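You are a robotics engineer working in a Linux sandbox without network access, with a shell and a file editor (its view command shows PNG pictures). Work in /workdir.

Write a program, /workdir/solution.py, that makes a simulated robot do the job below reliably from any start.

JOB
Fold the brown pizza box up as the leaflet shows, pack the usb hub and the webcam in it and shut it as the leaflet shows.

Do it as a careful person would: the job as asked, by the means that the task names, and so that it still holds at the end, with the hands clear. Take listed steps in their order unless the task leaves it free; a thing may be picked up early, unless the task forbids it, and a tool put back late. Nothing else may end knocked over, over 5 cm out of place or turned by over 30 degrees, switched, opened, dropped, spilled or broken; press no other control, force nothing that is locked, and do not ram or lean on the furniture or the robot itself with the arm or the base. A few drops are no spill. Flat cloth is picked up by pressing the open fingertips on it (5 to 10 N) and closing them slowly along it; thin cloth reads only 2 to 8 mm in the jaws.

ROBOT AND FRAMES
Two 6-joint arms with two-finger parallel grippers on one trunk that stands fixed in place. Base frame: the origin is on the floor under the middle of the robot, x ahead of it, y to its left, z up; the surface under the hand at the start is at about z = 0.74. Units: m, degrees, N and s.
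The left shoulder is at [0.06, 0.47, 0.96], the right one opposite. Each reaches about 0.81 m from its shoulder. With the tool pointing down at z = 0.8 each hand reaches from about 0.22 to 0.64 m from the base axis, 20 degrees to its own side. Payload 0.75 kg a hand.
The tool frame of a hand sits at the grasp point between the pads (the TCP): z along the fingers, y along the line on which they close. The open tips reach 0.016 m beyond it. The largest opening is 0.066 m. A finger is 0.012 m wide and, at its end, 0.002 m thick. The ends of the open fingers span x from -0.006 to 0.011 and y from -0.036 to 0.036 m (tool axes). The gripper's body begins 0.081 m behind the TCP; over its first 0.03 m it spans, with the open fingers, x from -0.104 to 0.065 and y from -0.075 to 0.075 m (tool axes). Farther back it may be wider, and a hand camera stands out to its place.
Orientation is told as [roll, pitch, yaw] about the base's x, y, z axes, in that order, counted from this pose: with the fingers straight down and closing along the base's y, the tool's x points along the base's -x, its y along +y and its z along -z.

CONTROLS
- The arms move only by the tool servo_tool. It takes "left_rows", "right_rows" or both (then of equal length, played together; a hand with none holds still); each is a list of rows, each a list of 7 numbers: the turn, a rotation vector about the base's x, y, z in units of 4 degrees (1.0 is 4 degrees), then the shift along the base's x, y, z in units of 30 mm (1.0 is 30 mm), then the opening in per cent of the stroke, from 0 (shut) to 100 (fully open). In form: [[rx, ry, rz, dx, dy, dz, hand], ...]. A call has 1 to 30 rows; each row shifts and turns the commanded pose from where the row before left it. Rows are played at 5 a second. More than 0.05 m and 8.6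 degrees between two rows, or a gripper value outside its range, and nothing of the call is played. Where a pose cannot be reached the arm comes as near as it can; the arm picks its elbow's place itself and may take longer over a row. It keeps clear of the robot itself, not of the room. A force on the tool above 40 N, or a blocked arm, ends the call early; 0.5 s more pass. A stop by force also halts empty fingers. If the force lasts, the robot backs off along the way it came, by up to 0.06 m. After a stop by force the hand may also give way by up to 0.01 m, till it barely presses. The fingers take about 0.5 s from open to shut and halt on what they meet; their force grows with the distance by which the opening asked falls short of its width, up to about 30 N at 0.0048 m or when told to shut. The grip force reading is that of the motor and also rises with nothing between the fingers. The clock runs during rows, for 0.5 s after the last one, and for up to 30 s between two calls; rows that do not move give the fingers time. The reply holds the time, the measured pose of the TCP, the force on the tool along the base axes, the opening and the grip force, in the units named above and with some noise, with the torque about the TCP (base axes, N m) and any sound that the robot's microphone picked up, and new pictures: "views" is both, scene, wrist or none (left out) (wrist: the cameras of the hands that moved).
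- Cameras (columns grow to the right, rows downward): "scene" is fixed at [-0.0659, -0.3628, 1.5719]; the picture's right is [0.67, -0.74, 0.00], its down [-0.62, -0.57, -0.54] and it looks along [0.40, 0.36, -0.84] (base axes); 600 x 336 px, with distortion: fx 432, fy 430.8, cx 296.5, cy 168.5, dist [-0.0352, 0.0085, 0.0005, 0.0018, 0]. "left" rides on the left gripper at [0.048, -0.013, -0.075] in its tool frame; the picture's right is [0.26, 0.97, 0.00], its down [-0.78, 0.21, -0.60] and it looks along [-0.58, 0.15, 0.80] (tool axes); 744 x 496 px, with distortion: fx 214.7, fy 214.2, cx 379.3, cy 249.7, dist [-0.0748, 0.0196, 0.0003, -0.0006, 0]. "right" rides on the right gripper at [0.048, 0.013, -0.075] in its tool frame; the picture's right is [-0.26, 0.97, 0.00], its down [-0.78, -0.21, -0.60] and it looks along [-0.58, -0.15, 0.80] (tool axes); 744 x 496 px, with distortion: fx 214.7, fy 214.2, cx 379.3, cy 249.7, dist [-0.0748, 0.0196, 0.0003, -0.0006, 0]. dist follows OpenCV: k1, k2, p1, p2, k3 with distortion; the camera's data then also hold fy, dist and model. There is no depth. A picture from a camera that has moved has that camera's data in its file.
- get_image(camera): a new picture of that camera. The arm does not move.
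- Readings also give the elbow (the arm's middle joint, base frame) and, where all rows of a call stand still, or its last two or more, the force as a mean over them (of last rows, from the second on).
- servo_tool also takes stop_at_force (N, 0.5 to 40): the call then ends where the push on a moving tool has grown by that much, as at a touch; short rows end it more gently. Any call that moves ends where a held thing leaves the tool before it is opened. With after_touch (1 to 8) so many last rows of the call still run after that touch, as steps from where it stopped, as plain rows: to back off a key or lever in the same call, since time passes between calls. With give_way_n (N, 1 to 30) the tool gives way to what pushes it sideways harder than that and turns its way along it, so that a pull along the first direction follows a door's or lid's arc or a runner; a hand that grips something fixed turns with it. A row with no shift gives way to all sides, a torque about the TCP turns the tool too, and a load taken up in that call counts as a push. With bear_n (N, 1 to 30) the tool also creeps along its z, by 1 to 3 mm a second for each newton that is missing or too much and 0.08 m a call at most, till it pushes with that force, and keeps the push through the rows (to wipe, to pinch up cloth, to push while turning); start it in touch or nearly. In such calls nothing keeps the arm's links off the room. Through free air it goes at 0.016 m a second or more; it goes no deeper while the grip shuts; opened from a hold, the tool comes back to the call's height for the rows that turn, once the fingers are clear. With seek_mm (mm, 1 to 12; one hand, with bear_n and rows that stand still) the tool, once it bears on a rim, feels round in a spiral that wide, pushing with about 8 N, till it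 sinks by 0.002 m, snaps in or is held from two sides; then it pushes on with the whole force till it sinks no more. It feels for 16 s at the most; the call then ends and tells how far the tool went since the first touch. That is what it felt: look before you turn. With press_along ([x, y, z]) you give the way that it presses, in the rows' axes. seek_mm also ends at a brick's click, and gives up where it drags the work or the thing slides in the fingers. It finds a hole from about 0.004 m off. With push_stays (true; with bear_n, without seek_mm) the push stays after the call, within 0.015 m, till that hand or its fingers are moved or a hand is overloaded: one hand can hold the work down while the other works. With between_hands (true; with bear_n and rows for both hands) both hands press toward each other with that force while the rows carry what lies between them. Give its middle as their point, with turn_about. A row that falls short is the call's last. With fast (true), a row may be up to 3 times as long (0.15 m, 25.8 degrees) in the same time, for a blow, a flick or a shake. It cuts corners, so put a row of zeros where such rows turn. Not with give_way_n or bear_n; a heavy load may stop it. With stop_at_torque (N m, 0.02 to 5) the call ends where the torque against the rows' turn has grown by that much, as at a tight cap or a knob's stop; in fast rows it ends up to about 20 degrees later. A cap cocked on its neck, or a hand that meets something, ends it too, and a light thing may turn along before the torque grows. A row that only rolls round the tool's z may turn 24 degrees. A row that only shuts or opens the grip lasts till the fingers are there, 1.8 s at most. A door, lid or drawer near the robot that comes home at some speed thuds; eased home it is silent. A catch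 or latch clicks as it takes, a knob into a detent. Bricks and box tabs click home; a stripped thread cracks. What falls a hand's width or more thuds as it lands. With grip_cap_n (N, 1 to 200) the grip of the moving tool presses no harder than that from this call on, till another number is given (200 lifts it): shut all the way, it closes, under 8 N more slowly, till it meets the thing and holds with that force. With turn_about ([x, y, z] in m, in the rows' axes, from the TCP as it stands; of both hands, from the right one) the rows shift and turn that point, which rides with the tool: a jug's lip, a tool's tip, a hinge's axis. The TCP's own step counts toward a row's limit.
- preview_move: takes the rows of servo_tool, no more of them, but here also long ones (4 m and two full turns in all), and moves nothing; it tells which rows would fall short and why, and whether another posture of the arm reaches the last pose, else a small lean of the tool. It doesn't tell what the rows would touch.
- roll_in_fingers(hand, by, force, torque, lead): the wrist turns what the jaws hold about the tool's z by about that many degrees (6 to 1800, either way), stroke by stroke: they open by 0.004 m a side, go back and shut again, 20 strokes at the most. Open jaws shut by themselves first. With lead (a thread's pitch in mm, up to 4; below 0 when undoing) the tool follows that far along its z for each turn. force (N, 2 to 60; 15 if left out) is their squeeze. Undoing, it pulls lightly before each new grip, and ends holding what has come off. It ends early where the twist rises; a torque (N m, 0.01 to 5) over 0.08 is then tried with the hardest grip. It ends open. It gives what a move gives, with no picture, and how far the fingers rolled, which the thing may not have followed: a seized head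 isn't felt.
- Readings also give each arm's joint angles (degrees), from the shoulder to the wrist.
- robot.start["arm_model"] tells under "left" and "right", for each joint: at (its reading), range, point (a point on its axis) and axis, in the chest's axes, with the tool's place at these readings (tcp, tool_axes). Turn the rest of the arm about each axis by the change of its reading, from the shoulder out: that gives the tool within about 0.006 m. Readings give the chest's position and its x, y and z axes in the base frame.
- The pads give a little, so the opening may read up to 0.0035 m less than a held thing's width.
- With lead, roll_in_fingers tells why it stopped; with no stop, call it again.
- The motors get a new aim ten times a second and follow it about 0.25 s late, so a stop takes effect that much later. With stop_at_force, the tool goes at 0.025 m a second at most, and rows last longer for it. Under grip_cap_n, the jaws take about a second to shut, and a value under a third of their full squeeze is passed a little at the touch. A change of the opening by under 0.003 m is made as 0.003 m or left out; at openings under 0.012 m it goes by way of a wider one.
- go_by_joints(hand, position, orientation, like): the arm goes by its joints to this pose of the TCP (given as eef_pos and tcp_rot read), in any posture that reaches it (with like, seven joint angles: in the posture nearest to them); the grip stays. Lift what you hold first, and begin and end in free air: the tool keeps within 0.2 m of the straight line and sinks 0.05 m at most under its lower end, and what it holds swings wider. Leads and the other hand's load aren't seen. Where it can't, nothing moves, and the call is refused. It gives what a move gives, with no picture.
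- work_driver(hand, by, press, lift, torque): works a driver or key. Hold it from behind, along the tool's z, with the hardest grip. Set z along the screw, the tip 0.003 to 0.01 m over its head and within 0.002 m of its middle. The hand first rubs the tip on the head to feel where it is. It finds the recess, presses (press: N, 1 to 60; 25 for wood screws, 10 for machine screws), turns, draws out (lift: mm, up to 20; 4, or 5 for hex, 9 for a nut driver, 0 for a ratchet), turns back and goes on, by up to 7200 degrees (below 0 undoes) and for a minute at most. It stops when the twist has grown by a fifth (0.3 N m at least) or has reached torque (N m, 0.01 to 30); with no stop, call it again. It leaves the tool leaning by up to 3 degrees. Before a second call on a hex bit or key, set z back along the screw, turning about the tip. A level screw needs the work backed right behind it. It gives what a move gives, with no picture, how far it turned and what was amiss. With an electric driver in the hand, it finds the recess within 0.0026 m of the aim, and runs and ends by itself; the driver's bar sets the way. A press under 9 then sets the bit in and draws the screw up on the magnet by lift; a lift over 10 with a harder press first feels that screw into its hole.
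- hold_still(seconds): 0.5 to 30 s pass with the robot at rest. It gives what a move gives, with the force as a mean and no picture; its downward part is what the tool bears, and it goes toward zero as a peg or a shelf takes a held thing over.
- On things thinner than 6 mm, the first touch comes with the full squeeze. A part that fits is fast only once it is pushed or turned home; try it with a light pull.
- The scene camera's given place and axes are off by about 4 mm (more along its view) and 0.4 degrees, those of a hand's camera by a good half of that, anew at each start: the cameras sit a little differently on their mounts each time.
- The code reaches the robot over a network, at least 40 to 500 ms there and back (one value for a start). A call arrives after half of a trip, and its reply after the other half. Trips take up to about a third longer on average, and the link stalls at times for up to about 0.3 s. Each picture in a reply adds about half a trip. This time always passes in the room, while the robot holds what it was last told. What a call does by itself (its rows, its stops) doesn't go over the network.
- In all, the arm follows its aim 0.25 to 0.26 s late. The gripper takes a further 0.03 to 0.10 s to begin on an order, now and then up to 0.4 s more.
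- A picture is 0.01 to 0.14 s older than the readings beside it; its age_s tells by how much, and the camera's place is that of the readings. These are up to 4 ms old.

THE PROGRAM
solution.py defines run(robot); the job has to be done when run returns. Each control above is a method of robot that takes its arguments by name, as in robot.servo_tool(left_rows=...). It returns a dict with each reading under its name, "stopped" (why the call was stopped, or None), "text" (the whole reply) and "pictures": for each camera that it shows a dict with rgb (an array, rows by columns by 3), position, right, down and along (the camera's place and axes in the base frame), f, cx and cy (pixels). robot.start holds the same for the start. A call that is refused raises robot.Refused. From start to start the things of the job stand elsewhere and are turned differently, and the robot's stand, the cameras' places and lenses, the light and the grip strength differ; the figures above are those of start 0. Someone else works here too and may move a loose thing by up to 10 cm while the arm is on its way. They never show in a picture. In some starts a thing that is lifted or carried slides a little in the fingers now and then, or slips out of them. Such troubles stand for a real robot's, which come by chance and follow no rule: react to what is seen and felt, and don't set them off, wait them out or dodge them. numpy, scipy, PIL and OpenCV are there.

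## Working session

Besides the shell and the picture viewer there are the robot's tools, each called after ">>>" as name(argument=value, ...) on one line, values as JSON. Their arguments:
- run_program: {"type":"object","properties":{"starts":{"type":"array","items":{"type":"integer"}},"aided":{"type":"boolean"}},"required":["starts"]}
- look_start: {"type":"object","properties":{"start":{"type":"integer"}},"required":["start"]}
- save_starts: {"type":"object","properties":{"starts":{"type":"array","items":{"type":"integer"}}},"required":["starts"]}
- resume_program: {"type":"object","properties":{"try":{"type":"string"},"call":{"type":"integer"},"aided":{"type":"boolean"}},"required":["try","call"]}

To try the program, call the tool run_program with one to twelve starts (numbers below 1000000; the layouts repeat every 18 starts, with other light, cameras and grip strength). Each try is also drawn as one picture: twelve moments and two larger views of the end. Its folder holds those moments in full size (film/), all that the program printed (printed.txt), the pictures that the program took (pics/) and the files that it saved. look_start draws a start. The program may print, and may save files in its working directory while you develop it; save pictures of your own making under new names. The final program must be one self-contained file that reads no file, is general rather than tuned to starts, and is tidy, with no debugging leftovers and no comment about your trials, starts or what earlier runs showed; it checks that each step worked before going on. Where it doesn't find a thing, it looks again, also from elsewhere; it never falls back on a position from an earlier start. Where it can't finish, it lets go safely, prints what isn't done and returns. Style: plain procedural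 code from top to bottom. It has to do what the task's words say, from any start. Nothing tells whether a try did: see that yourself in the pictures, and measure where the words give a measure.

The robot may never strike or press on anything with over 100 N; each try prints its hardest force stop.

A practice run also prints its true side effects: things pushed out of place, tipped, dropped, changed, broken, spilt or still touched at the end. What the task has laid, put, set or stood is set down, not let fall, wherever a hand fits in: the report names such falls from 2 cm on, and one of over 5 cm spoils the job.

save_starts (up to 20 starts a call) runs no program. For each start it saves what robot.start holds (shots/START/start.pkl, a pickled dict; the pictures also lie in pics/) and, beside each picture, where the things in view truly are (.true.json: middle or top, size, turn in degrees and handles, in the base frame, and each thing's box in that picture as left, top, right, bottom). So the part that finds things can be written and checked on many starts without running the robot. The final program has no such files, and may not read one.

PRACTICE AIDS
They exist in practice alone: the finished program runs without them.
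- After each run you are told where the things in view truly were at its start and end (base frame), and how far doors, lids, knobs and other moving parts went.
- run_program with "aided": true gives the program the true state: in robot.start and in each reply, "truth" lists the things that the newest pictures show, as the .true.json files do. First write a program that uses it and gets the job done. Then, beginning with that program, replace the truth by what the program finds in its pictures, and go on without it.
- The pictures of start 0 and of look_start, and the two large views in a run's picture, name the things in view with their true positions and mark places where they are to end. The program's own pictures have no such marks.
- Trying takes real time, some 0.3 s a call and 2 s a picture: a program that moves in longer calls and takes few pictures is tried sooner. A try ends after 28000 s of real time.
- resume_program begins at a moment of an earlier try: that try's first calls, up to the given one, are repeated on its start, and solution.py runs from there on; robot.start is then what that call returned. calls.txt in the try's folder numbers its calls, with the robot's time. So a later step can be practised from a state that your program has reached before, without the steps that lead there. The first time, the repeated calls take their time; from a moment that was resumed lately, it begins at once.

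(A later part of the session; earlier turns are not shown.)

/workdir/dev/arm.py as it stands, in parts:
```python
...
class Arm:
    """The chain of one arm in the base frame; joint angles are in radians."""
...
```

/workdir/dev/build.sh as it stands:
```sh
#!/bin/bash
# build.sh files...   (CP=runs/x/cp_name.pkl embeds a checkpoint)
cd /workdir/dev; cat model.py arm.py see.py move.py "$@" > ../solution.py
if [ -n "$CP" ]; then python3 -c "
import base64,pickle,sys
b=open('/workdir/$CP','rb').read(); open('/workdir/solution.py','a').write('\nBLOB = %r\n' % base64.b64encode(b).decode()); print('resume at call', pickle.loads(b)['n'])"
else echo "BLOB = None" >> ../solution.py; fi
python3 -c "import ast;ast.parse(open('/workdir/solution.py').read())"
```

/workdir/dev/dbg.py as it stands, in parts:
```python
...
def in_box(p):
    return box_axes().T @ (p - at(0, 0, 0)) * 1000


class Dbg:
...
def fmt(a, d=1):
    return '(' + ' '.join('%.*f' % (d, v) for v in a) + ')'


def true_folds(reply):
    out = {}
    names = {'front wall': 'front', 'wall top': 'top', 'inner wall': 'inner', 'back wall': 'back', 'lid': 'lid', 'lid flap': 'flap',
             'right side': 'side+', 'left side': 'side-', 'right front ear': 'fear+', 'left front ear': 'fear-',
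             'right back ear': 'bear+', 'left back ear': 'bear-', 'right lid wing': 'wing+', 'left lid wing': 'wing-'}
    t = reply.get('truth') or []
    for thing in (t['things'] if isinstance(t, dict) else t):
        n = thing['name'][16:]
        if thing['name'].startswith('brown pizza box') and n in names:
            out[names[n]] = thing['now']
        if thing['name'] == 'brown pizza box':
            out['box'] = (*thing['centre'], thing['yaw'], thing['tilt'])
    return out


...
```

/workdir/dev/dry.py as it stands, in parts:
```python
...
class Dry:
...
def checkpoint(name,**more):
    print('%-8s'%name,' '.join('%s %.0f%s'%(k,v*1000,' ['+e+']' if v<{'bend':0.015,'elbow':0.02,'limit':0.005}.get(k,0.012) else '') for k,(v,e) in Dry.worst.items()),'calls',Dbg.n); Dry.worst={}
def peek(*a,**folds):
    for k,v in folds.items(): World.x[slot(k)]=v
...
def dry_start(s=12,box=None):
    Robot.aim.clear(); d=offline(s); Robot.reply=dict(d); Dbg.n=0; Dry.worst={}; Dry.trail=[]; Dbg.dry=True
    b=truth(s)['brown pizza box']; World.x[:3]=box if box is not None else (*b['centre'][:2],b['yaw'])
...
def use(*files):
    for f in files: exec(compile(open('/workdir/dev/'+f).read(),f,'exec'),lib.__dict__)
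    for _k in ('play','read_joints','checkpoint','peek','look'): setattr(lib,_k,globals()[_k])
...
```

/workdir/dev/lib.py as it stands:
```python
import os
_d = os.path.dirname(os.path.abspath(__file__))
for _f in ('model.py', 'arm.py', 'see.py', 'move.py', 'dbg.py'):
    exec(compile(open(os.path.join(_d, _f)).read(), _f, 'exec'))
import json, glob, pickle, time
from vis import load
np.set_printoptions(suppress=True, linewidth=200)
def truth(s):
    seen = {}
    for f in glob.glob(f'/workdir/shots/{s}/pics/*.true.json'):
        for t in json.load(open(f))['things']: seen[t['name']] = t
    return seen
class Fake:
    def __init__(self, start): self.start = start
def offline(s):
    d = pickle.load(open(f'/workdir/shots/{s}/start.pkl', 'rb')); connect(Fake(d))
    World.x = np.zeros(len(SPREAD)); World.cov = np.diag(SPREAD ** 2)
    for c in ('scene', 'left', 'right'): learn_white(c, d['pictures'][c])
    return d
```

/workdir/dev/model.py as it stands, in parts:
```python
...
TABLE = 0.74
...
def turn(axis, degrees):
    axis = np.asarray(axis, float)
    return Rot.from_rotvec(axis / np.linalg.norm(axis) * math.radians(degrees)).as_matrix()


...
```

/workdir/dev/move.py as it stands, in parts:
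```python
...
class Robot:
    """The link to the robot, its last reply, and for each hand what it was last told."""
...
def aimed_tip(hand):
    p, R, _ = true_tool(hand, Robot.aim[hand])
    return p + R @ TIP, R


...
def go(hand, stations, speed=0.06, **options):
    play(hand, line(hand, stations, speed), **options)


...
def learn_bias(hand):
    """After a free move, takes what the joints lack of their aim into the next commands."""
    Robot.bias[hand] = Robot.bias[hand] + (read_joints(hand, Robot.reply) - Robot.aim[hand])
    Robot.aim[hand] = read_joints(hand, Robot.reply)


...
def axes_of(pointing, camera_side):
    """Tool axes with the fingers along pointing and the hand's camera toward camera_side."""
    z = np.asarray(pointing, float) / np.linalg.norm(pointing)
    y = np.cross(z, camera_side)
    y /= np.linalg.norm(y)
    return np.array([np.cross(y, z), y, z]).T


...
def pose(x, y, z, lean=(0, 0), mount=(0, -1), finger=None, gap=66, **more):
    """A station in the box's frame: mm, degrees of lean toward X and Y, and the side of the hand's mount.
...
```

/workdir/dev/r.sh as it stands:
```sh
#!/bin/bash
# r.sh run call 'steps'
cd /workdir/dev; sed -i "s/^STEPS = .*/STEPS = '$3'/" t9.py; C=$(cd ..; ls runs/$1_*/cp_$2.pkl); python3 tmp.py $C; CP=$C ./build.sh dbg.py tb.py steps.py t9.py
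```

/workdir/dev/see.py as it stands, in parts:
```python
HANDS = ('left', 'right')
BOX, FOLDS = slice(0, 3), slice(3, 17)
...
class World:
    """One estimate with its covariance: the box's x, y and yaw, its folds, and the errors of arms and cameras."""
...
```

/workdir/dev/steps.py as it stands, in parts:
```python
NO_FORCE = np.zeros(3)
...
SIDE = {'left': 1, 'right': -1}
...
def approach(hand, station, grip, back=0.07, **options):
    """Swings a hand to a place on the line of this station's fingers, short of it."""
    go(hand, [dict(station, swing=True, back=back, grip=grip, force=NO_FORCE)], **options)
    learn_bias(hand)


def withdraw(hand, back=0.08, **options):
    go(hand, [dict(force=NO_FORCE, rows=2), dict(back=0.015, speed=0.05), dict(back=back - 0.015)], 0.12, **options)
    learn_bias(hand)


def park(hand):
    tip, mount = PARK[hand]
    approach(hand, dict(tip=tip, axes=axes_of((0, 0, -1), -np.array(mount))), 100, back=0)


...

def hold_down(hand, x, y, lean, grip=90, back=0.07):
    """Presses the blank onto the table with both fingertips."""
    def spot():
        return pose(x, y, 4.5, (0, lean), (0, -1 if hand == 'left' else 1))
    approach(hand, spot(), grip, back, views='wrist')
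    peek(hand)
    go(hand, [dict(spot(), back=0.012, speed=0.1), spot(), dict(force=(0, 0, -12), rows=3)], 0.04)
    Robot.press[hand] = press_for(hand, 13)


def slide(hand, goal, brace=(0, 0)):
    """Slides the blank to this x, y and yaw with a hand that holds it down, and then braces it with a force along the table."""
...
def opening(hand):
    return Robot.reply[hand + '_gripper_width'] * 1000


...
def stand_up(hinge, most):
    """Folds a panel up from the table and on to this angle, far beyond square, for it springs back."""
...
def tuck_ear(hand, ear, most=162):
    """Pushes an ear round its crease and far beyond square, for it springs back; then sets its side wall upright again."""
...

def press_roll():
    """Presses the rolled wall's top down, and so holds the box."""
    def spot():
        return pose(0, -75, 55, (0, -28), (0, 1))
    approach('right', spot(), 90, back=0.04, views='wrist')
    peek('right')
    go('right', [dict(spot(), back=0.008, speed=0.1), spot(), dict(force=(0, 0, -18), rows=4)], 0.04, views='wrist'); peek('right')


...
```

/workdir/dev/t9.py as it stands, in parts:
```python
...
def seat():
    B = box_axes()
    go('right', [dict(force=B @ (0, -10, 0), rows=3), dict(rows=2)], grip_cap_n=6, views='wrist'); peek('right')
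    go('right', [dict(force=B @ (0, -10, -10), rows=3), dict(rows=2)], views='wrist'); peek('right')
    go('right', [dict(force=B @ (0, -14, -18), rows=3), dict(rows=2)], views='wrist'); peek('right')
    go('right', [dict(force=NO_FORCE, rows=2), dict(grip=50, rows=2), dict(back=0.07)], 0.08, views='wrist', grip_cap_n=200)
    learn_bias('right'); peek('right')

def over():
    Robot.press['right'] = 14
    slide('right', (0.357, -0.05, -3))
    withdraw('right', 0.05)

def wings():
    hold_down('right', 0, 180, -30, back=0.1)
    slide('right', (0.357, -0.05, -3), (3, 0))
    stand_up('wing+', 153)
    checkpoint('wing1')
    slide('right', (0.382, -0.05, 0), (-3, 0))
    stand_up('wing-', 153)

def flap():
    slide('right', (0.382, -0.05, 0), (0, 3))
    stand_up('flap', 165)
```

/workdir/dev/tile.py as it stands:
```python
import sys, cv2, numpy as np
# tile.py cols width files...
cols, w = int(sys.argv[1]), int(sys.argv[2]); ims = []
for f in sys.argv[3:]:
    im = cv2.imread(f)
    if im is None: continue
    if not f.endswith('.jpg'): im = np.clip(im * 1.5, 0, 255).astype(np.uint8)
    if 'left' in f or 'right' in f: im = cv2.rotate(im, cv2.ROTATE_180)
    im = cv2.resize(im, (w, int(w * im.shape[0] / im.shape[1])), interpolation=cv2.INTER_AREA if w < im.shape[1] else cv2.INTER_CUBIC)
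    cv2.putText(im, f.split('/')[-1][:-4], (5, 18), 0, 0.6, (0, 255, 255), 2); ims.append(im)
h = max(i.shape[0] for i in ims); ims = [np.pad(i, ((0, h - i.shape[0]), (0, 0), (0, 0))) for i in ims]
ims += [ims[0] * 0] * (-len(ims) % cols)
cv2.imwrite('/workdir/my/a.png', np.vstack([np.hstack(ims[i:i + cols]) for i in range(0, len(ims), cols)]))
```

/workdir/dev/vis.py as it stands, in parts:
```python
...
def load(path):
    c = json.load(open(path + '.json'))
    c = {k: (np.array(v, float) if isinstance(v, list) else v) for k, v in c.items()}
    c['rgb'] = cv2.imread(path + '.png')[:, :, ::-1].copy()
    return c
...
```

```bash
cd /workdir/dev; cat > srch.py <<'E'
from dry import *
import sys, io, contextlib, copy, itertools
use('steps.py','t9.py')
class L:
    def hold_still(self, seconds): return Robot.reply
st=pickle.load(open('/workdir/runs/049_start12/cp_back_ears.pkl','rb'))
def trial(fn):
    dry_start(12,st['world']['x'][:3]); Robot.link=L(); Robot.arms={h: Arm(st['start'], h) for h in HANDS}
    World.x=st['world']['x'].copy()
    for k,v in st['robot'].items(): setattr(Robot,k,copy.deepcopy(v))
    lib.press_for=lambda h,f:f*0.7
    o=io.StringIO()
    with contextlib.redirect_stdout(o):
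        try: fn()
        except Trouble as e: print('TROUBLE',e)
    return '\n'.join(l for l in o.getvalue().split('\n') if l and not l.startswith('     '))
def hold(hand,x,y,lean,mount):
    s=pose(x,y,4.5,(0,lean),(0,mount)); lib.approach(hand,s,90,0.09); go(hand,[s])
if __name__=='__main__':
  for yc,xh,yh,lean,mount in [(-.05,15,215,-40,1),(-.05,25,200,-36,1),(-.05,25,190,-33,1),(-.07,25,185,-28,1),(-.07,30,170,-22,-1),(-.05,30,170,-25,-1)]:
    def fn():
        lib.withdraw('right'); lib.park('left')
        World.x[:3]=(0.345,yc,-3); hold('right',-xh,yh,lean,mount); checkpoint('hold'); lib.stand_up('wing+',153); checkpoint('w+')
        lib.park('left'); lib.withdraw('right'); World.x[:3]=(0.375,yc,0); hold('right',xh,yh,lean,mount); Dry.worst={}; lib.stand_up('wing-',153); checkpoint('w-')
    print(yc,xh,yh,lean,mount); print(trial(fn))
E
python3 srch.py
```

```text
-0.05 15 215 -40 1
hold     hands 51 table 30 platform 42 leaflet 109 body-box 15 bend 31 elbow 49 limit 5 calls 4
w+       hands 1 [at(-0 224 184) l(88 245 11)] table 67 platform 113 leaflet 9 [l(101 245 1)] body-box 64 bend 25 elbow 77 limit 15 calls 20
TROUBLE the right hand cannot reach [0.39  0.165 0.744]
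-0.05 25 200 -36 1
hold     hands 51 table 37 platform 42 leaflet 118 body-box 11 [r(-25 200 5)bear-] bend 33 elbow 53 limit 8 calls 4
w+       hands 1 [at(-10 229 172) l(62 245 79)] table 67 platform 113 leaflet 9 [l(101 245 1)] body-box 64 bend 25 elbow 77 limit 15 calls 20
TROUBLE the right hand cannot reach [0.4   0.15  0.744]
-0.05 25 190 -33 1
hold     hands 51 table 43 platform 42 leaflet 118 body-box 8 [r(-25 184 14)bear-] bend 34 elbow 54 limit 9 calls 4
w+       hands 1 [at(-3 224 176) l(97 245 15)] table 67 platform 113 leaflet 9 [l(101 245 1)] body-box 64 bend 25 elbow 77 limit 15 calls 20
TROUBLE the right hand cannot reach [0.4   0.14  0.744]
-0.07 25 185 -28 1
hold     hands 51 table 51 platform 42 leaflet 119 body-box 12 bend 34 elbow 58 limit 12 calls 4
w+       hands 1 [at(-3 224 174) l(89 245 11)] table 67 platform 113 leaflet 9 [l(101 245 1)] body-box 64 bend 27 elbow 73 limit 15 calls 20
TROUBLE the right hand cannot reach [0.4   0.115 0.744]
-0.07 30 170 -22 -1
hold     hands 51 table 62 platform 42 leaflet 124 body-box 32 bend 34 elbow 59 limit 13 calls 4
w+       hands 17 table 67 platform 113 leaflet 9 [l(101 245 1)] body-box 64 bend 27 elbow 73 limit 15 calls 20
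TROUBLE the right hand cannot reach [0.405 0.1   0.744]
-0.05 30 170 -25 -1
hold     hands 51 table 54 platform 42 leaflet 123 body-box 30 bend 34 elbow 55 limit 11 calls 4
w+       hands 21 table 67 platform 113 leaflet 9 [l(101 245 1)] body-box 64 bend 25 elbow 77 limit 15 calls 20
TROUBLE the right hand cannot reach [0.405 0.12  0.744]
```

```bash
cd /workdir/dev; sed -i 's/  for yc,xh,yh,lean,mount in .*/  for yc,xh,yh,lean,mount in [(-.09,20,175,-26,-1),(-.09,0,175,-26,-1),(-.09,0,185,-30,-1),(-.08,0,190,-33,-1),(-.08,15,190,-33,-1)]:/; s/(0.375,yc,0)/(0.372,yc,0)/; s/(0.345,yc,-3)/(0.34,yc,-1)/' srch.py; python3 srch.py
```

```text
-0.09 20 175 -26 -1
hold     hands 51 table 51 platform 42 leaflet 124 body-box 30 bend 34 elbow 70 limit 18 calls 4
w+       hands 14 table 67 platform 113 leaflet 20 body-box 64 bend 30 elbow 74 limit 10 calls 20
w-       hands 14 table 67 platform 15 leaflet 134 body-box 64 bend 32 elbow 97 limit 17 calls 40
-0.09 0 175 -26 -1
hold     hands 51 table 51 platform 42 leaflet 108 body-box 34 bend 34 elbow 66 limit 16 calls 4
w+       hands 3 [at(26 181 102) l(89 245 10)] table 67 platform 113 leaflet 20 body-box 64 bend 30 elbow 74 limit 10 calls 20
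w-       hands 3 [at(-26 181 102) l(-89 245 10)] table 67 platform 15 leaflet 134 body-box 64 bend 32 elbow 97 limit 17 calls 40
-0.09 0 185 -30 -1
hold     hands 51 table 40 platform 42 leaflet 107 body-box 25 bend 34 elbow 67 limit 16 calls 4
w+       hands 2 [at(26 185 102) l(89 245 10)] table 67 platform 113 leaflet 20 body-box 64 bend 30 elbow 74 limit 10 calls 20
w-       hands 2 [at(-26 185 102) l(-89 245 10)] table 67 platform 15 leaflet 134 body-box 64 bend 32 elbow 97 limit 17 calls 40
-0.08 0 190 -33 -1
hold     hands 51 table 31 platform 42 leaflet 107 body-box 19 bend 34 elbow 65 limit 14 calls 4
w+       hands 2 [at(26 184 102) l(89 245 10)] table 67 platform 113 leaflet 20 body-box 64 bend 29 elbow 76 limit 9 calls 20
w-       hands 2 [at(-26 184 102) l(-89 245 10)] table 67 platform 15 leaflet 134 body-box 64 bend 31 elbow 99 limit 18 calls 40
-0.08 15 190 -33 -1
hold     hands 51 table 31 platform 42 leaflet 119 body-box 15 bend 32 elbow 68 limit 15 calls 4
w+       hands 10 [at(11 195 109) l(36 245 19)] table 67 platform 113 leaflet 20 body-box 64 bend 29 elbow 76 limit 9 calls 20
w-       hands 10 [at(-11 195 109) l(-37 245 19)] table 67 platform 15 leaflet 134 body-box 64 bend 31 elbow 99 limit 18 calls 40
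```

```bash
cd /workdir/dev; python3 - <<'E'
import re
s=open('dbg.py').read()
s=s.replace("""        if thing['name'] == 'brown pizza box':""","""        if thing['name'] in ('usb hub', 'webcam'):
            out[thing['name']] = (*thing['centre'], thing['yaw'], thing.get('tilt', 0))
        if thing['name'] == 'brown pizza box':""")
open('dbg.py','w').write(s)
s=open('steps.py').read()
s=s.replace('''def hold_down(hand, x, y, lean, grip=90, back=0.07):
    """Presses the blank onto the table with both fingertips."""
    def spot():
        return pose(x, y, 4.5, (0, lean), (0, -1 if hand == 'left' else 1))
    approach(hand, spot(), grip, back, views='wrist')''','''def hold_down(hand, x, y, lean, mount=None, back=0.07):
    """Presses the blank onto the table with both fingertips."""
    def spot():
        return pose(x, y, 4.5, (0, lean), (0, mount or -SIDE[hand]))
    approach(hand, spot(), 90, back, views='wrist')''')
open('steps.py','w').write(s)
s=open('t9.py').read()
s=s[:s.index('def over():')]+'''def over():
    Robot.press['right'] = 14
    slide('right', (0.35, 0.015, -2))
    withdraw('right', 0.06)
    park('left')

def pack():
    for name, X, guess in (('webcam', -27, (0.286, -0.18, 0, -42)), ('usb hub', 27, (0.35, -0.286, 0, -26))):
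        def over_item(t):
            along = turn((0, 0, 1), t[3])[:, 0]
            along = along * np.sign(along @ (t[0] - 0.06, t[1] + 0.47, 0))
            return dict(tip=np.array([t[0], t[1], TABLE + 0.004]), axes=axes_of((0, 0, -1), -along))
        approach('right', over_item(guess), 100, back=0.09, views='wrist')
        if not hasattr(Dbg, 'dry'):
            guess = Dbg.truth[name]; print(name, guess)
        spot = over_item(guess)
        go('right', [dict(spot, back=0.03)], 0.1); learn_bias('right')
        go('right', [spot, dict(rows=1)], 0.05)
        go('right', [dict(grip=0), dict(rows=3)], grip_cap_n=15)
        print('   held', opening('right'))
        go('right', [dict(back=0.02, speed=0.05), dict(back=0.07)], 0.1)
        place = pose(X, 0, 7, (0, 0), (0, 1))
        go('right', [dict(place, swing=True, back=0.085), dict(place, back=0.015)], 0.08); learn_bias('right')
        go('right', [place, dict(rows=1)], 0.04)
        go('right', [dict(grip=(opening('right') + 12) / 0.66), dict(rows=2), dict(back=0.085)], 0.08, views='wrist', grip_cap_n=200)
        learn_bias('right'); peek('right')
        if not hasattr(Dbg, 'dry'): print(name, fmt(in_box(np.array(Dbg.truth[name][:3]))), Dbg.truth[name][3:])

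def over2():
    press_roll()
    slide('right', (0.34, -0.09, -1))
    withdraw('right', 0.05)
    go('right', [dict(shift=(0, 0, 0.06))], 0.1)

def wing1():
    hold_down('right', -22, 173, -26, -1, back=0.1)
    slide('right', (0.34, -0.09, -1), (3, 0))
    stand_up('wing+', 153)

def wing2():
    withdraw('right', 0.03)
    park('left')
    hold_down('right', 22, 173, -26, -1, back=0.03)
    slide('right', (0.372, -0.09, 0), (-3, 0))
    stand_up('wing-', 153)

def flap():
    park('left')
    withdraw('right', 0.03)
    hold_down('right', 0, 160, -26, -1, back=0.03)
    slide('right', (0.372, -0.09, 0), (0, 3))
    stand_up('flap', 165)
'''
open('t9.py','w').write(s)
E
./r.sh 049 back_ears 'over pack over2 wing1 wing2 flap'
```

```text
over     hands 52 table 101 platform 42 leaflet 133 body-box 89 bend 31 elbow 86 limit 32 calls 4
   held 0.0
   held 0.0
pack     hands 127 table 89 platform 20 leaflet 102 body-box 41 bend 35 elbow 37 limit 7 calls 20
over2    hands 137 table 101 platform 88 leaflet 133 body-box 90 bend 30 elbow 44 limit 16 calls 26
wing1    hands 16 table 51 platform 70 leaflet 20 body-box 31 bend 30 elbow 71 limit 10 calls 45
wing2    hands 16 table 51 platform 15 leaflet 66 body-box 6 [r(51 174 5)side+] bend 32 elbow 53 limit 9 calls 67
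flap     hands 18 table 51 platform 74 leaflet 66 body-box 30 bend 35 elbow 53 limit 9 calls 88

resume at call 106
```

>>> resume_program(try="049_start12", call=106, aided=true)

```text
start 12: the program ran to its end; ended at 364 s after 11 calls; force stops 0; side effects: kit webcam is still touched; picture: runs/050_start12/film.png
truly, at the start (base frame, m): brown pizza box middle [0.358, 0.087, 0.741], turned -5.0 degrees; usb hub middle [0.35, -0.286, 0.748], turned -26.0 degrees; brown pizza box inside top [0.358, 0.088, 0.743], turned -5.0 degrees; webcam middle [0.286, -0.18, 0.749], turned -42.0 degrees; brown pizza box front wall middle [0.349, -0.02, 0.741], turned to -0.0 degrees (shut 90.0, open 0.0); brown pizza box left side middle [0.251, 0.096, 0.741], turned to -0.0 degrees (shut 90.0, open 0.0); brown pizza box wall top middle [0.346, -0.049, 0.741], turned to -0.0 degrees (shut 90.0, open 0.0); brown pizza box right side middle [0.465, 0.077, 0.741], turned to -0.0 degrees (shut 90.0, open 0.0); brown pizza box left front ear middle [0.242, -0.011, 0.741], turned to -0.0 degrees (shut 90.0, open 0.0); brown pizza box inner wall middle [0.344, -0.077, 0.741], turned to -0.0 degrees (shut 90.0, open 0.0); brown pizza box back wall middle [0.368, 0.194, 0.741], turned to -0.0 degrees (shut 90.0, open 0.0); brown pizza box right front ear middle [0.455, -0.03, 0.741], turned to -0.0 degrees (shut 90.0, open 0.0); brown pizza box left back ear middle [0.261, 0.202, 0.741], turned to 0.0 degrees (shut 90.0, open 0.0); brown pizza box right back ear middle [0.474, 0.184, 0.741], turned to 0.0 degrees (shut 90.0, open 0.0); hard disk middle [0.405, -0.398, 0.789], turned -90.0 degrees; leaflet middle [0.625, 0.015, 0.873], turned -89.0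 degrees
truly, at the end (base frame, m): brown pizza box middle [0.347, 0.097, 0.742], turned -4.0 degrees; usb hub middle [0.35, -0.286, 0.748], turned -26.0 degrees; brown pizza box inside top [0.347, 0.099, 0.743], turned -4.0 degrees; webcam middle [0.284, -0.181, 0.839], turned -42.0 degrees; brown pizza box wall top middle [0.342, 0.019, 0.793], turned to 81.4 degrees (shut 90.0, open 0.0); brown pizza box front wall middle [0.342, 0.015, 0.767], turned to 89.5 degrees (shut 90.0, open 0.0); brown pizza box inner wall middle [0.342, 0.022, 0.768], turned to 97.7 degrees (shut 90.0, open 0.0); brown pizza box left lid wing middle [0.264, 0.315, 0.742], turned to 0.3 degrees (shut 90.0, open 0.0); memory module middle [0.288, -0.398, 0.769], turned -90.0 degrees; brown pizza box lid middle [0.361, 0.306, 0.741], turned to 0.1 degrees (shut 90.0, open 0.0); brown pizza box lid flap middle [0.367, 0.403, 0.742], turned to 0.0 degrees (shut 90.0, open 0.0); hard disk middle [0.405, -0.398, 0.789], turned -90.0 degrees; brown pizza box left back ear middle [0.299, 0.182, 0.767], turned to 81.9 degrees (shut 90.0, open 0.0); wireless card middle [0.225, -0.42, 0.77], turned -90.0 degrees; slotted holder middle [0.337, -0.42, 0.754], turned -90.0 degrees; brown pizza box back wall middle [0.354, 0.204, 0.742], turned to -0.1 degrees (shut 90.0, open 0.0)
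truly, parts that move: brown pizza box front wall turns from 90 (shut) to 0 (open) degrees: -0 at the start, -0 to 90.5 on the way, 89.5 at the end; brown pizza box left side turns from 90 (shut) to 0 (open) degrees: -0 at the start, -0 to 89.3 on the way, 89.1 at the end; brown pizza box wall top turns from 90 (shut) to 0 (open) degrees: -0 at the start, -0 to 81.4 on the way, 81.4 at the end; brown pizza box right side turns from 90 (shut) to 0 (open) degrees: -0 at the start, -0 to 90 on the way, 90 at the end; brown pizza box left front ear turns from 90 (shut) to 0 (open) degrees: -0 at the start, -0 to 90.1 on the way, 90 at the end; brown pizza box inner wall turns from 90 (shut) to 0 (open) degrees: -0 at the start, -0 to 102 on the way, 97.7 at the end; brown pizza box back wall turns from 90 (shut) to 0 (open) degrees: -0 at the start, -0.1 to 0.2 on the way, -0.1 at the end; brown pizza box right front ear turns from 90 (shut) to 0 (open) degrees: -0 at the start, -0 to 90.1 on the way, 90 at the end
  #107 look 52 r 131/315 box (348 96 -4) T  front 90 top 81 inner 98? side+ 90 fear+ 90? bear+ 87 side- 89 fear- 90? bear- 82
  #108 look 53 r 167/291 box (348 96 -4) T  front 90 top 81 inner 98? side+ 90 fear+ 90? bear+ 87 side- 89 fear- 90? bear- 82
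  #109 look 54 r 165/258 box (347 96 -4) T  front 90 top 81 inner 98? side+ 90 fear+ 90? bear+ 87 side- 89 fear- 90? bear- 82
== checkpoint over at call 112
webcam (0.286, -0.18, 0.749, -42.0, 0)
   held 29.3
TROUBLE the right hand cannot reach [0.32  0.098 0.832]
```

```bash
cd /workdir/dev; python3 rd.py 050 105 113; ls ../runs/050_start12; python3 tile.py 3 600 ../runs/050_start12/v05[234]*.jpg
```

```text
107 336s r (14 -178 33) miss (1 -23 -22) lean (2 -25) w 59 gf 0 F (5 5 -5) cmd (0 -4 -14) 
calls.txt
cp_107.pkl
cp_108.pkl
cp_109.pkl
cp_over.pkl
film
film.png
log.pkl
pics
printed.txt
solution.py
v052_right.jpg
v053_right.jpg
v054_right.jpgTraceback (most recent call last):
  File "/workdir/dev/rd.py", line 13, in <module>
    print('   look', e['n'], fmt(World.x[:3] * (1000, 1000, 1), 0), {k: round(v) for k, v in e['truth'].items() if k != 'box' and abs(v) > 2}); continue
                                                                                                                                  ~~~^^^
TypeError: bad operand type for abs(): 'tuple'
```

View /workdir/my/a.png

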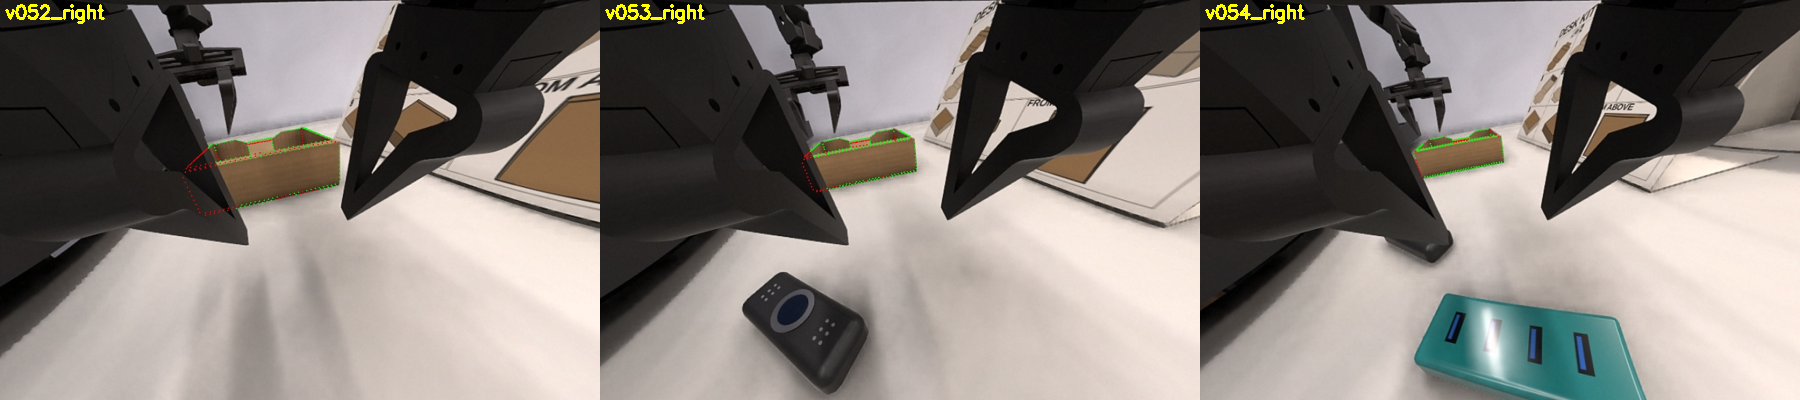

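```bash
cd /workdir/dev; sed -i "s/if k != 'box' and abs(v) > 2/if k in HINGES and abs(v) > 2/" rd.py; python3 - <<'E'
s=open('steps.py').read()
s=s[:s.index('def press_roll():')]+'''def wall_station(height=20, **more):
    return pose(10, -78, height, (0, 0), (1, 0), **more)


def grab_wall():
    """The right hand takes the tray by its rolled front wall."""
    approach('right', wall_station(), 60, back=0.065, views='wrist')
    peek('right')
    go('right', [wall_station(back=0.04, speed=0.1), wall_station(), dict(grip=0), dict(rows=2)], 0.06, grip_cap_n=20)


def free_wall():
    go('right', [dict(force=NO_FORCE, rows=2), dict(grip=50, rows=2), dict(back=0.08)], 0.08, grip_cap_n=200)
    learn_bias('right')


def carry(goal):
    """Slides the tray to this x, y and yaw by its front wall."""
    for _ in range(3):
        (tip, R), start = aimed_tip('right'), World.x[BOX].copy()
        change = np.asarray(goal) - start
        if np.linalg.norm(change[:2]) < 0.005 and abs(change[2]) < 3:
            break
        swing, middle = turn((0, 0, 1), change[2]), np.r_[start[:2], 0]
        go('right', [dict(tip=middle + np.r_[change[:2], 0] + swing @ (tip - middle), axes=swing @ R, force=NO_FORCE), dict(rows=2)], 0.06, views='wrist')
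        World.x[BOX] = goal
        peek('right')


def back_ears():
    withdraw('left', 0.1)
    go('right', [dict(force=(0, 0, -8), rows=2)], grip_cap_n=25)
    tuck_ear('left', 'bear+')
    tuck_ear('left', 'bear-')
'''
open('steps.py','w').write(s)
s=open('t9.py').read()
s=s.replace('''    go('right', [dict(force=B @ (0, -14, -18), rows=3), dict(rows=2)], views='wrist'); peek('right')
    go('right', [dict(force=NO_FORCE, rows=2), dict(grip=50, rows=2), dict(back=0.07)], 0.08, views='wrist', grip_cap_n=200)
    learn_bias('right'); peek('right')
''','')
s=s.replace('''    Robot.press['right'] = 14
    slide('right', (0.35, 0.015, -2))
    withdraw('right', 0.06)
    park('left')''','''    park('left')
    carry((0.35, 0.015, -2))
    free_wall()''')
s=s.replace('''    press_roll()
    slide('right', (0.34, -0.09, -1))
    withdraw('right', 0.05)
    go('right', [dict(shift=(0, 0, 0.06))], 0.1)''','''    grab_wall()
    carry((0.34, -0.09, -1))
    free_wall()''')
open('t9.py','w').write(s)
E
./r.sh 046 91 'seat back_ears over pack over2 wing1 wing2 flap'
```

```text
seat     hands 65 table 96 platform 113 leaflet 95 body-box 42 bend 73 elbow 47 limit 10 calls 2
back_ears hands 1 [at(27 -6 111) l(65 37 16)] table 27 platform 29 leaflet 37 body-box 18 bend 15 [l(65 38 16)] elbow 47 limit 10 calls 12
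over     hands 50 table 96 platform 47 leaflet 93 body-box 42 bend 38 elbow 52 limit 12 calls 15
   held 0.0
   held 0.0
pack     hands 127 table 89 platform 20 leaflet 102 body-box 40 bend 35 elbow 37 limit 7 calls 31
over2    hands 138 table 105 platform 110 leaflet 97 body-box 51 bend 46 elbow 40 limit 14 calls 35
wing1    hands 16 table 51 platform 70 leaflet 20 body-box 33 bend 30 elbow 71 limit 9 calls 54
wing2    hands 16 table 51 platform 15 leaflet 66 body-box 6 [r(51 174 5)side+] bend 32 elbow 53 limit 10 calls 76
flap     hands 18 table 51 platform 74 leaflet 66 body-box 32 bend 35 elbow 53 limit 10 calls 97

resume at call 91
```

```bash
cd /workdir/dev; python3 - <<'E'
s=open('steps.py').read()
s=s[:s.index('def back_ears():')]+'''def press_roll():
    """Presses the rolled wall's top down, and so holds the box."""
    def spot():
        return pose(0, -75, 55, (0, -28), (0, 1))
    approach('right', spot(), 90, back=0.04, views='wrist')
    peek('right')
    go('right', [dict(spot(), back=0.008, speed=0.1), spot(), dict(force=(0, 0, -18), rows=4)], 0.04, views='wrist'); peek('right')


def back_ears():
    withdraw('left', 0.1)
    press_roll()
    tuck_ear('left', 'bear+')
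    tuck_ear('left', 'bear-')
'''
open('steps.py','w').write(s)
s=open('t9.py').read()
s=s.replace('''    park('left')
    carry((0.35, 0.015, -2))''','''    park('left')
    withdraw('right', 0.04)
    grab_wall()
    carry((0.35, 0.015, -2))''')
s=s.replace('''    go('right', [dict(force=B @ (0, -10, -10), rows=3), dict(rows=2)], views='wrist'); peek('right')
''','''    go('right', [dict(force=B @ (0, -10, -10), rows=3), dict(rows=2)], views='wrist'); peek('right')
    free_wall()
''')
open('t9.py','w').write(s)
E
./r.sh 049 back_ears 'over pack over2 wing1 wing2 flap'
```

```text
over     hands 52 table 101 platform 42 leaflet 97 body-box 52 bend 34 elbow 47 limit 12 calls 6
   held 0.0
   held 0.0
pack     hands 127 table 89 platform 20 leaflet 102 body-box 41 bend 35 elbow 37 limit 7 calls 22
over2    hands 138 table 105 platform 110 leaflet 97 body-box 52 bend 46 elbow 39 limit 14 calls 26
wing1    hands 16 table 51 platform 70 leaflet 20 body-box 31 bend 30 elbow 71 limit 10 calls 45
wing2    hands 16 table 51 platform 15 leaflet 66 body-box 6 [r(51 174 5)side+] bend 32 elbow 53 limit 9 calls 67
flap     hands 18 table 51 platform 74 leaflet 66 body-box 30 bend 35 elbow 53 limit 9 calls 88

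resume at call 106
```

>>> resume_program(try="049_start12", call=106, aided=true)

```text
start 12: the program ran to its end; ended at 597 s after 84 calls; force stops 0; side effects: kit lid is still touched; picture: runs/051_start12/film.png
truly, at the start (base frame, m): brown pizza box middle [0.358, 0.087, 0.741], turned -5.0 degrees; usb hub middle [0.35, -0.286, 0.748], turned -26.0 degrees; brown pizza box inside top [0.358, 0.088, 0.743], turned -5.0 degrees; webcam middle [0.286, -0.18, 0.749], turned -42.0 degrees; brown pizza box front wall middle [0.349, -0.02, 0.741], turned to -0.0 degrees (shut 90.0, open 0.0); brown pizza box left side middle [0.251, 0.096, 0.741], turned to -0.0 degrees (shut 90.0, open 0.0); brown pizza box wall top middle [0.346, -0.049, 0.741], turned to -0.0 degrees (shut 90.0, open 0.0); brown pizza box right side middle [0.465, 0.077, 0.741], turned to -0.0 degrees (shut 90.0, open 0.0); brown pizza box left front ear middle [0.242, -0.011, 0.741], turned to -0.0 degrees (shut 90.0, open 0.0); brown pizza box inner wall middle [0.344, -0.077, 0.741], turned to -0.0 degrees (shut 90.0, open 0.0); brown pizza box back wall middle [0.368, 0.194, 0.741], turned to -0.0 degrees (shut 90.0, open 0.0); brown pizza box right front ear middle [0.455, -0.03, 0.741], turned to -0.0 degrees (shut 90.0, open 0.0); brown pizza box left back ear middle [0.261, 0.202, 0.741], turned to 0.0 degrees (shut 90.0, open 0.0); brown pizza box right back ear middle [0.474, 0.184, 0.741], turned to 0.0 degrees (shut 90.0, open 0.0); hard disk middle [0.405, -0.398, 0.789], turned -90.0 degrees; leaflet middle [0.625, 0.015, 0.873], turned -89.0 degrees
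truly, at the end (base frame, m): brown pizza box middle [0.371, -0.091, 0.741], turned -1.0 degrees; usb hub middle [0.399, -0.093, 0.751], turned 89.0 degrees; brown pizza box inside top [0.371, -0.089, 0.743], turned -1.0 degrees; webcam middle [0.347, -0.093, 0.752], turned -91.0 degrees; brown pizza box back wall middle [0.372, 0.016, 0.741], turned to -0.1 degrees (shut 90.0, open 0.0); brown pizza box lid middle [0.373, 0.118, 0.741], turned to 0.1 degrees (shut 90.0, open 0.0); brown pizza box lid flap middle [0.374, 0.191, 0.762], turned to 100.2 degrees (shut 90.0, open 0.0); brown pizza box left back ear middle [0.318, -0.011, 0.768], turned to 87.8 degrees (shut 90.0, open 0.0); brown pizza box right back ear middle [0.425, -0.011, 0.767], turned to 86.5 degrees (shut 90.0, open 0.0); brown pizza box left lid wing middle [0.297, 0.122, 0.761], turned to 93.8 degrees (shut 90.0, open 0.0); brown pizza box right lid wing middle [0.448, 0.121, 0.761], turned to 96.0 degrees (shut 90.0, open 0.0); brown pizza box left side middle [0.289, -0.09, 0.767], turned to 88.9 degrees (shut 90.0, open 0.0); brown pizza box right side middle [0.452, -0.092, 0.767], turned to 89.9 degrees (shut 90.0, open 0.0); brown pizza box inner wall middle [0.37, -0.166, 0.768], turned to 97.1 degrees (shut 90.0, open 0.0); brown pizza box wall top middle [0.37, -0.169, 0.793], turned to 82.1 degrees (shut 90.0, open 0.0); brown pizza box front wall middle [0.37, -0.173, 0.767], turned to 89.5 degrees (shut 90.0, open 0.0)
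truly, parts that move: brown pizza box front wall turns from 90 (shut) to 0 (open) degrees: -0 at the start, -0 to 90.5 on the way, 89.5 at the end; brown pizza box left side turns from 90 (shut) to 0 (open) degrees: -0 at the start, -0 to 89.1 on the way, 88.9 at the end; brown pizza box wall top turns from 90 (shut) to 0 (open) degrees: -0 at the start, -0 to 82.4 on the way, 82.1 at the end; brown pizza box right side turns from 90 (shut) to 0 (open) degrees: -0 at the start, -0 to 90 on the way, 89.9 at the end; brown pizza box left front ear turns from 90 (shut) to 0 (open) degrees: -0 at the start, -0 to 89.6 on the way, 89.6 at the end; brown pizza box inner wall turns from 90 (shut) to 0 (open) degrees: -0 at the start, -0 to 98.4 on the way, 97.1 at the end; brown pizza box back wall turns from 90 (shut) to 0 (open) degrees: -0 at the start, -0.5 to 0.1 on the way, -0.1 at the end; brown pizza box right front ear turns from 90 (shut) to 0 (open) degrees: -0 at the start, -0 to -0 on the way, -0 at the end
e+ 90 fear+ 90? bear+ 87? wing+ 66 side- 89 fear- 90 bear- 88
     angle 133.3
     angle 138.1
     angle 149.4
     angle 155.3
   spy w 30.2 gf 1 Fz 4 161.2
  #150 look 62 l 94/194 box (341 -90 -1) T  front 90 top 82 inner 97 side+ 90 fear+ 90? bear+ 87? wing+ 96 side- 89 fear- 90 bear- 88
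== checkpoint wing1 at call 150
  #153 look 63 r 67/385 box (343 -90 -1) T  front 90 top 82 inner 97 side+ 90 fear+ 90? bear+ 87 wing+ 96 side- 89 fear- 90? bear- 88
  #155 look 64 r 45/282 box (366 -85 0) T  front 90 top 82 inner 97 side+ 90 fear+ 90? bear+ 87 wing+ 96 side- 89 fear- 90? bear- 88
  #156 look 65 r 46/280 box (366 -85 0) T  front 90 top 82 inner 97 side+ 90 fear+ 90? bear+ 87 wing+ 96 side- 89 fear- 90? bear- 88
  #157 look 66 r 47/280 box (374 -91 0) T  front 90? top 82 inner 97 side+ 90 fear+ 90? bear+ 86 wing+ 96 side- 89 fear- 90? bear- 88
  #159 look 67 l 59/141 box (372 -94 0) T  front 90? top 82 inner 97 side+ 90 fear+ 90? bear+ 86 wing+ 96 side- 89 fear- 90? bear- 88
     landed 9.6 press 11 meet 52.6 opening 44.7
     after 43.5
  #165 look 68 l 51/141 box (372 -94 0) T  front 90? top 82 inner 97 side+ 90 fear+ 90? bear+ 86 wing+ 96 side- 89 fear- 90? bear- 88 wing- 10
  #166 look 69 l 50/142 box (371 -93 -0) T  front 90? top 82 inner 97 side+ 90 fear+ 90? bear+ 86 wing+ 96 side- 89 fear- 90? bear- 88 wing- 59
     angle 149.0
     angle 151.1
     angle 153.3
   spy w 30.4 gf 1 Fz 4 156.9
  #172 look 70 l 68/161 box (370 -93 -0) T  front 90? top 82 inner 97 side+ 90 fear+ 90? bear+ 86 wing+ 96 side- 89 fear- 90? bear- 88 wing- 94
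== checkpoint wing2 at call 172
  #175 look 71 r 46/359 box (371 -92 -0) T  front 90 top 82 inner 97 side+ 90 fear+ 90? bear+ 86 wing+ 96 side- 89 fear- 90? bear- 88 wing- 94
  #178 look 72 l 53/224 box (370 -90 -1) T  front 90 top 82 inner 97 side+ 90 fear+ 90? bear+ 86 wing+ 96 side- 89 fear- 90? bear- 88 wing- 94
     landed 7.8 press 11 meet 50.1 opening 42.3
     after 41.5
  #184 look 73 l 43/177 box (369 -89 -1) T  front 90 top 82 inner 97 flap 8 side+ 90 fear+ 90? bear+ 86 wing+ 96 side- 89 fear- 90? bear- 88 wing- 94
  #185 look 74 l 58/207 box (368 -90 -1) T  front 90 top 82 inner 97 flap 66 side+ 90 fear+ 90? bear+ 86 wing+ 96 side- 89 fear- 90? bear- 88 wing- 94
     angle 161.7
     angle 164.7
   spy w 30.2 gf 0 Fz 4 167.1
  #190 look 75 l 50/284 box (368 -89 -0) T  front 90 top 82 inner 97 flap 100 side+ 90 fear+ 90? bear+ 86 wing+ 96 side- 89 fear- 90? bear- 88 wing- 94
== checkpoint flap at call 190
```

```bash
cd /workdir/dev; head -32 ../runs/051_start12/printed.txt | cut -c1-170; ls ../runs/051_start12/film
```

```text
  #109 look 52 r 87/309 box (347 96 -4) T  front 90 top 81 inner 98 side+ 90 fear+ 90? bear+ 87 side- 89 fear- 90 bear- 88
  #111 look 53 r 37/228 box (353 14 -2) T  front 90 top 82 inner 98 side+ 90 fear+ 90? bear+ 87 side- 89 fear- 90? bear- 88
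== checkpoint over at call 112
webcam (0.286, -0.18, 0.749, -42.0, 0)
   held 29.3
  #120 look 54 r 170/581 box (352 14 -2) T  front 90 top 82 inner 97 side+ 90 fear+ 90? bear+ 87 side- 89 fear- 90 bear- 88
webcam (-24.2 -1.2 12.0) (-92.0, 0)
usb hub (0.35, -0.286, 0.748, -26.0, 0)
   held 33.300000000000004
  #128 look 55 r 147/533 box (352 14 -2) T  front 90 top 82 inner 97 side+ 90 fear+ 90? bear+ 87 side- 89 fear- 90? bear- 88
usb hub (27.3 -0.9 11.0) (88.0, 0)
== checkpoint pack at call 128
  #129 look 56 r 88/324 box (352 15 -2) T  front 90 top 82 inner 97 side+ 90 fear+ 90? bear+ 87 side- 89 fear- 90 bear- 88
  #131 look 57 r 30/226 box (342 -91 -2) T  front 90 top 82 inner 98 side+ 90 fear+ 90? bear+ 87 side- 89 fear- 90? bear- 88
== checkpoint over2 at call 132
  #133 look 58 r 225/561 box (342 -91 -2) T  front 90 top 82 inner 97 side+ 90 fear+ 90? bear+ 87 side- 89 fear- 90 bear- 88
  #136 look 59 l 82/185 box (341 -91 -2) T  front 89? top 82 inner 97 side+ 90 fear+ 90? bear+ 87? side- 89 fear- 90 bear- 88
     landed 8.5 press 12 meet 51.5 opening 46.1
     after 38.6
  #142 look 60 l 80/170 box (341 -91 -2) T  front 89? top 82 inner 97 side+ 90 fear+ 90? bear+ 87? wing+ 6 side- 89 fear- 90 bear- 88
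  #143 look 61 l 76/167 box (341 -91 -2) T  front 90 top 82 inner 97 side+ 90 fear+ 90? bear+ 87? wing+ 66 side- 89 fear- 90 bear- 88
     angle 133.3
     angle 138.1
     angle 149.4
     angle 155.3
   spy w 30.2 gf 1 Fz 4 161.2
  #150 look 62 l 94/194 box (341 -90 -1) T  front 90 top 82 inner 97 side+ 90 fear+ 90? bear+ 87? wing+ 96 side- 89 fear- 90 bear- 88
== checkpoint wing1 at call 150
  #153 look 63 r 67/385 box (343 -90 -1) T  front 90 top 82 inner 97 side+ 90 fear+ 90? bear+ 87 wing+ 96 side- 89 fear- 90? bear- 88
  #155 look 64 r 45/282 box (366 -85 0) T  front 90 top 82 inner 97 side+ 90 fear+ 90? bear+ 87 wing+ 96 side- 89 fear- 90? bear- 88
  #156 look 65 r 46/280 box (366 -85 0) T  front 90 top 82 inner 97 side+ 90 fear+ 90? bear+ 87 wing+ 96 side- 89 fear- 90? bear- 88
  #157 look 66 r 47/280 box (374 -91 0) T  front 90? top 82 inner 97 side+ 90 fear+ 90? bear+ 86 wing+ 96 side- 89 fear- 90? bear- 88
00_326s.png
01_344s.png
02_365s.png
03_386s.png
04_408s.png
05_435s.png
06_467s.png
07_495s.png
08_522s.png
09_550s.png
10_581s.png
11_597s.png
```

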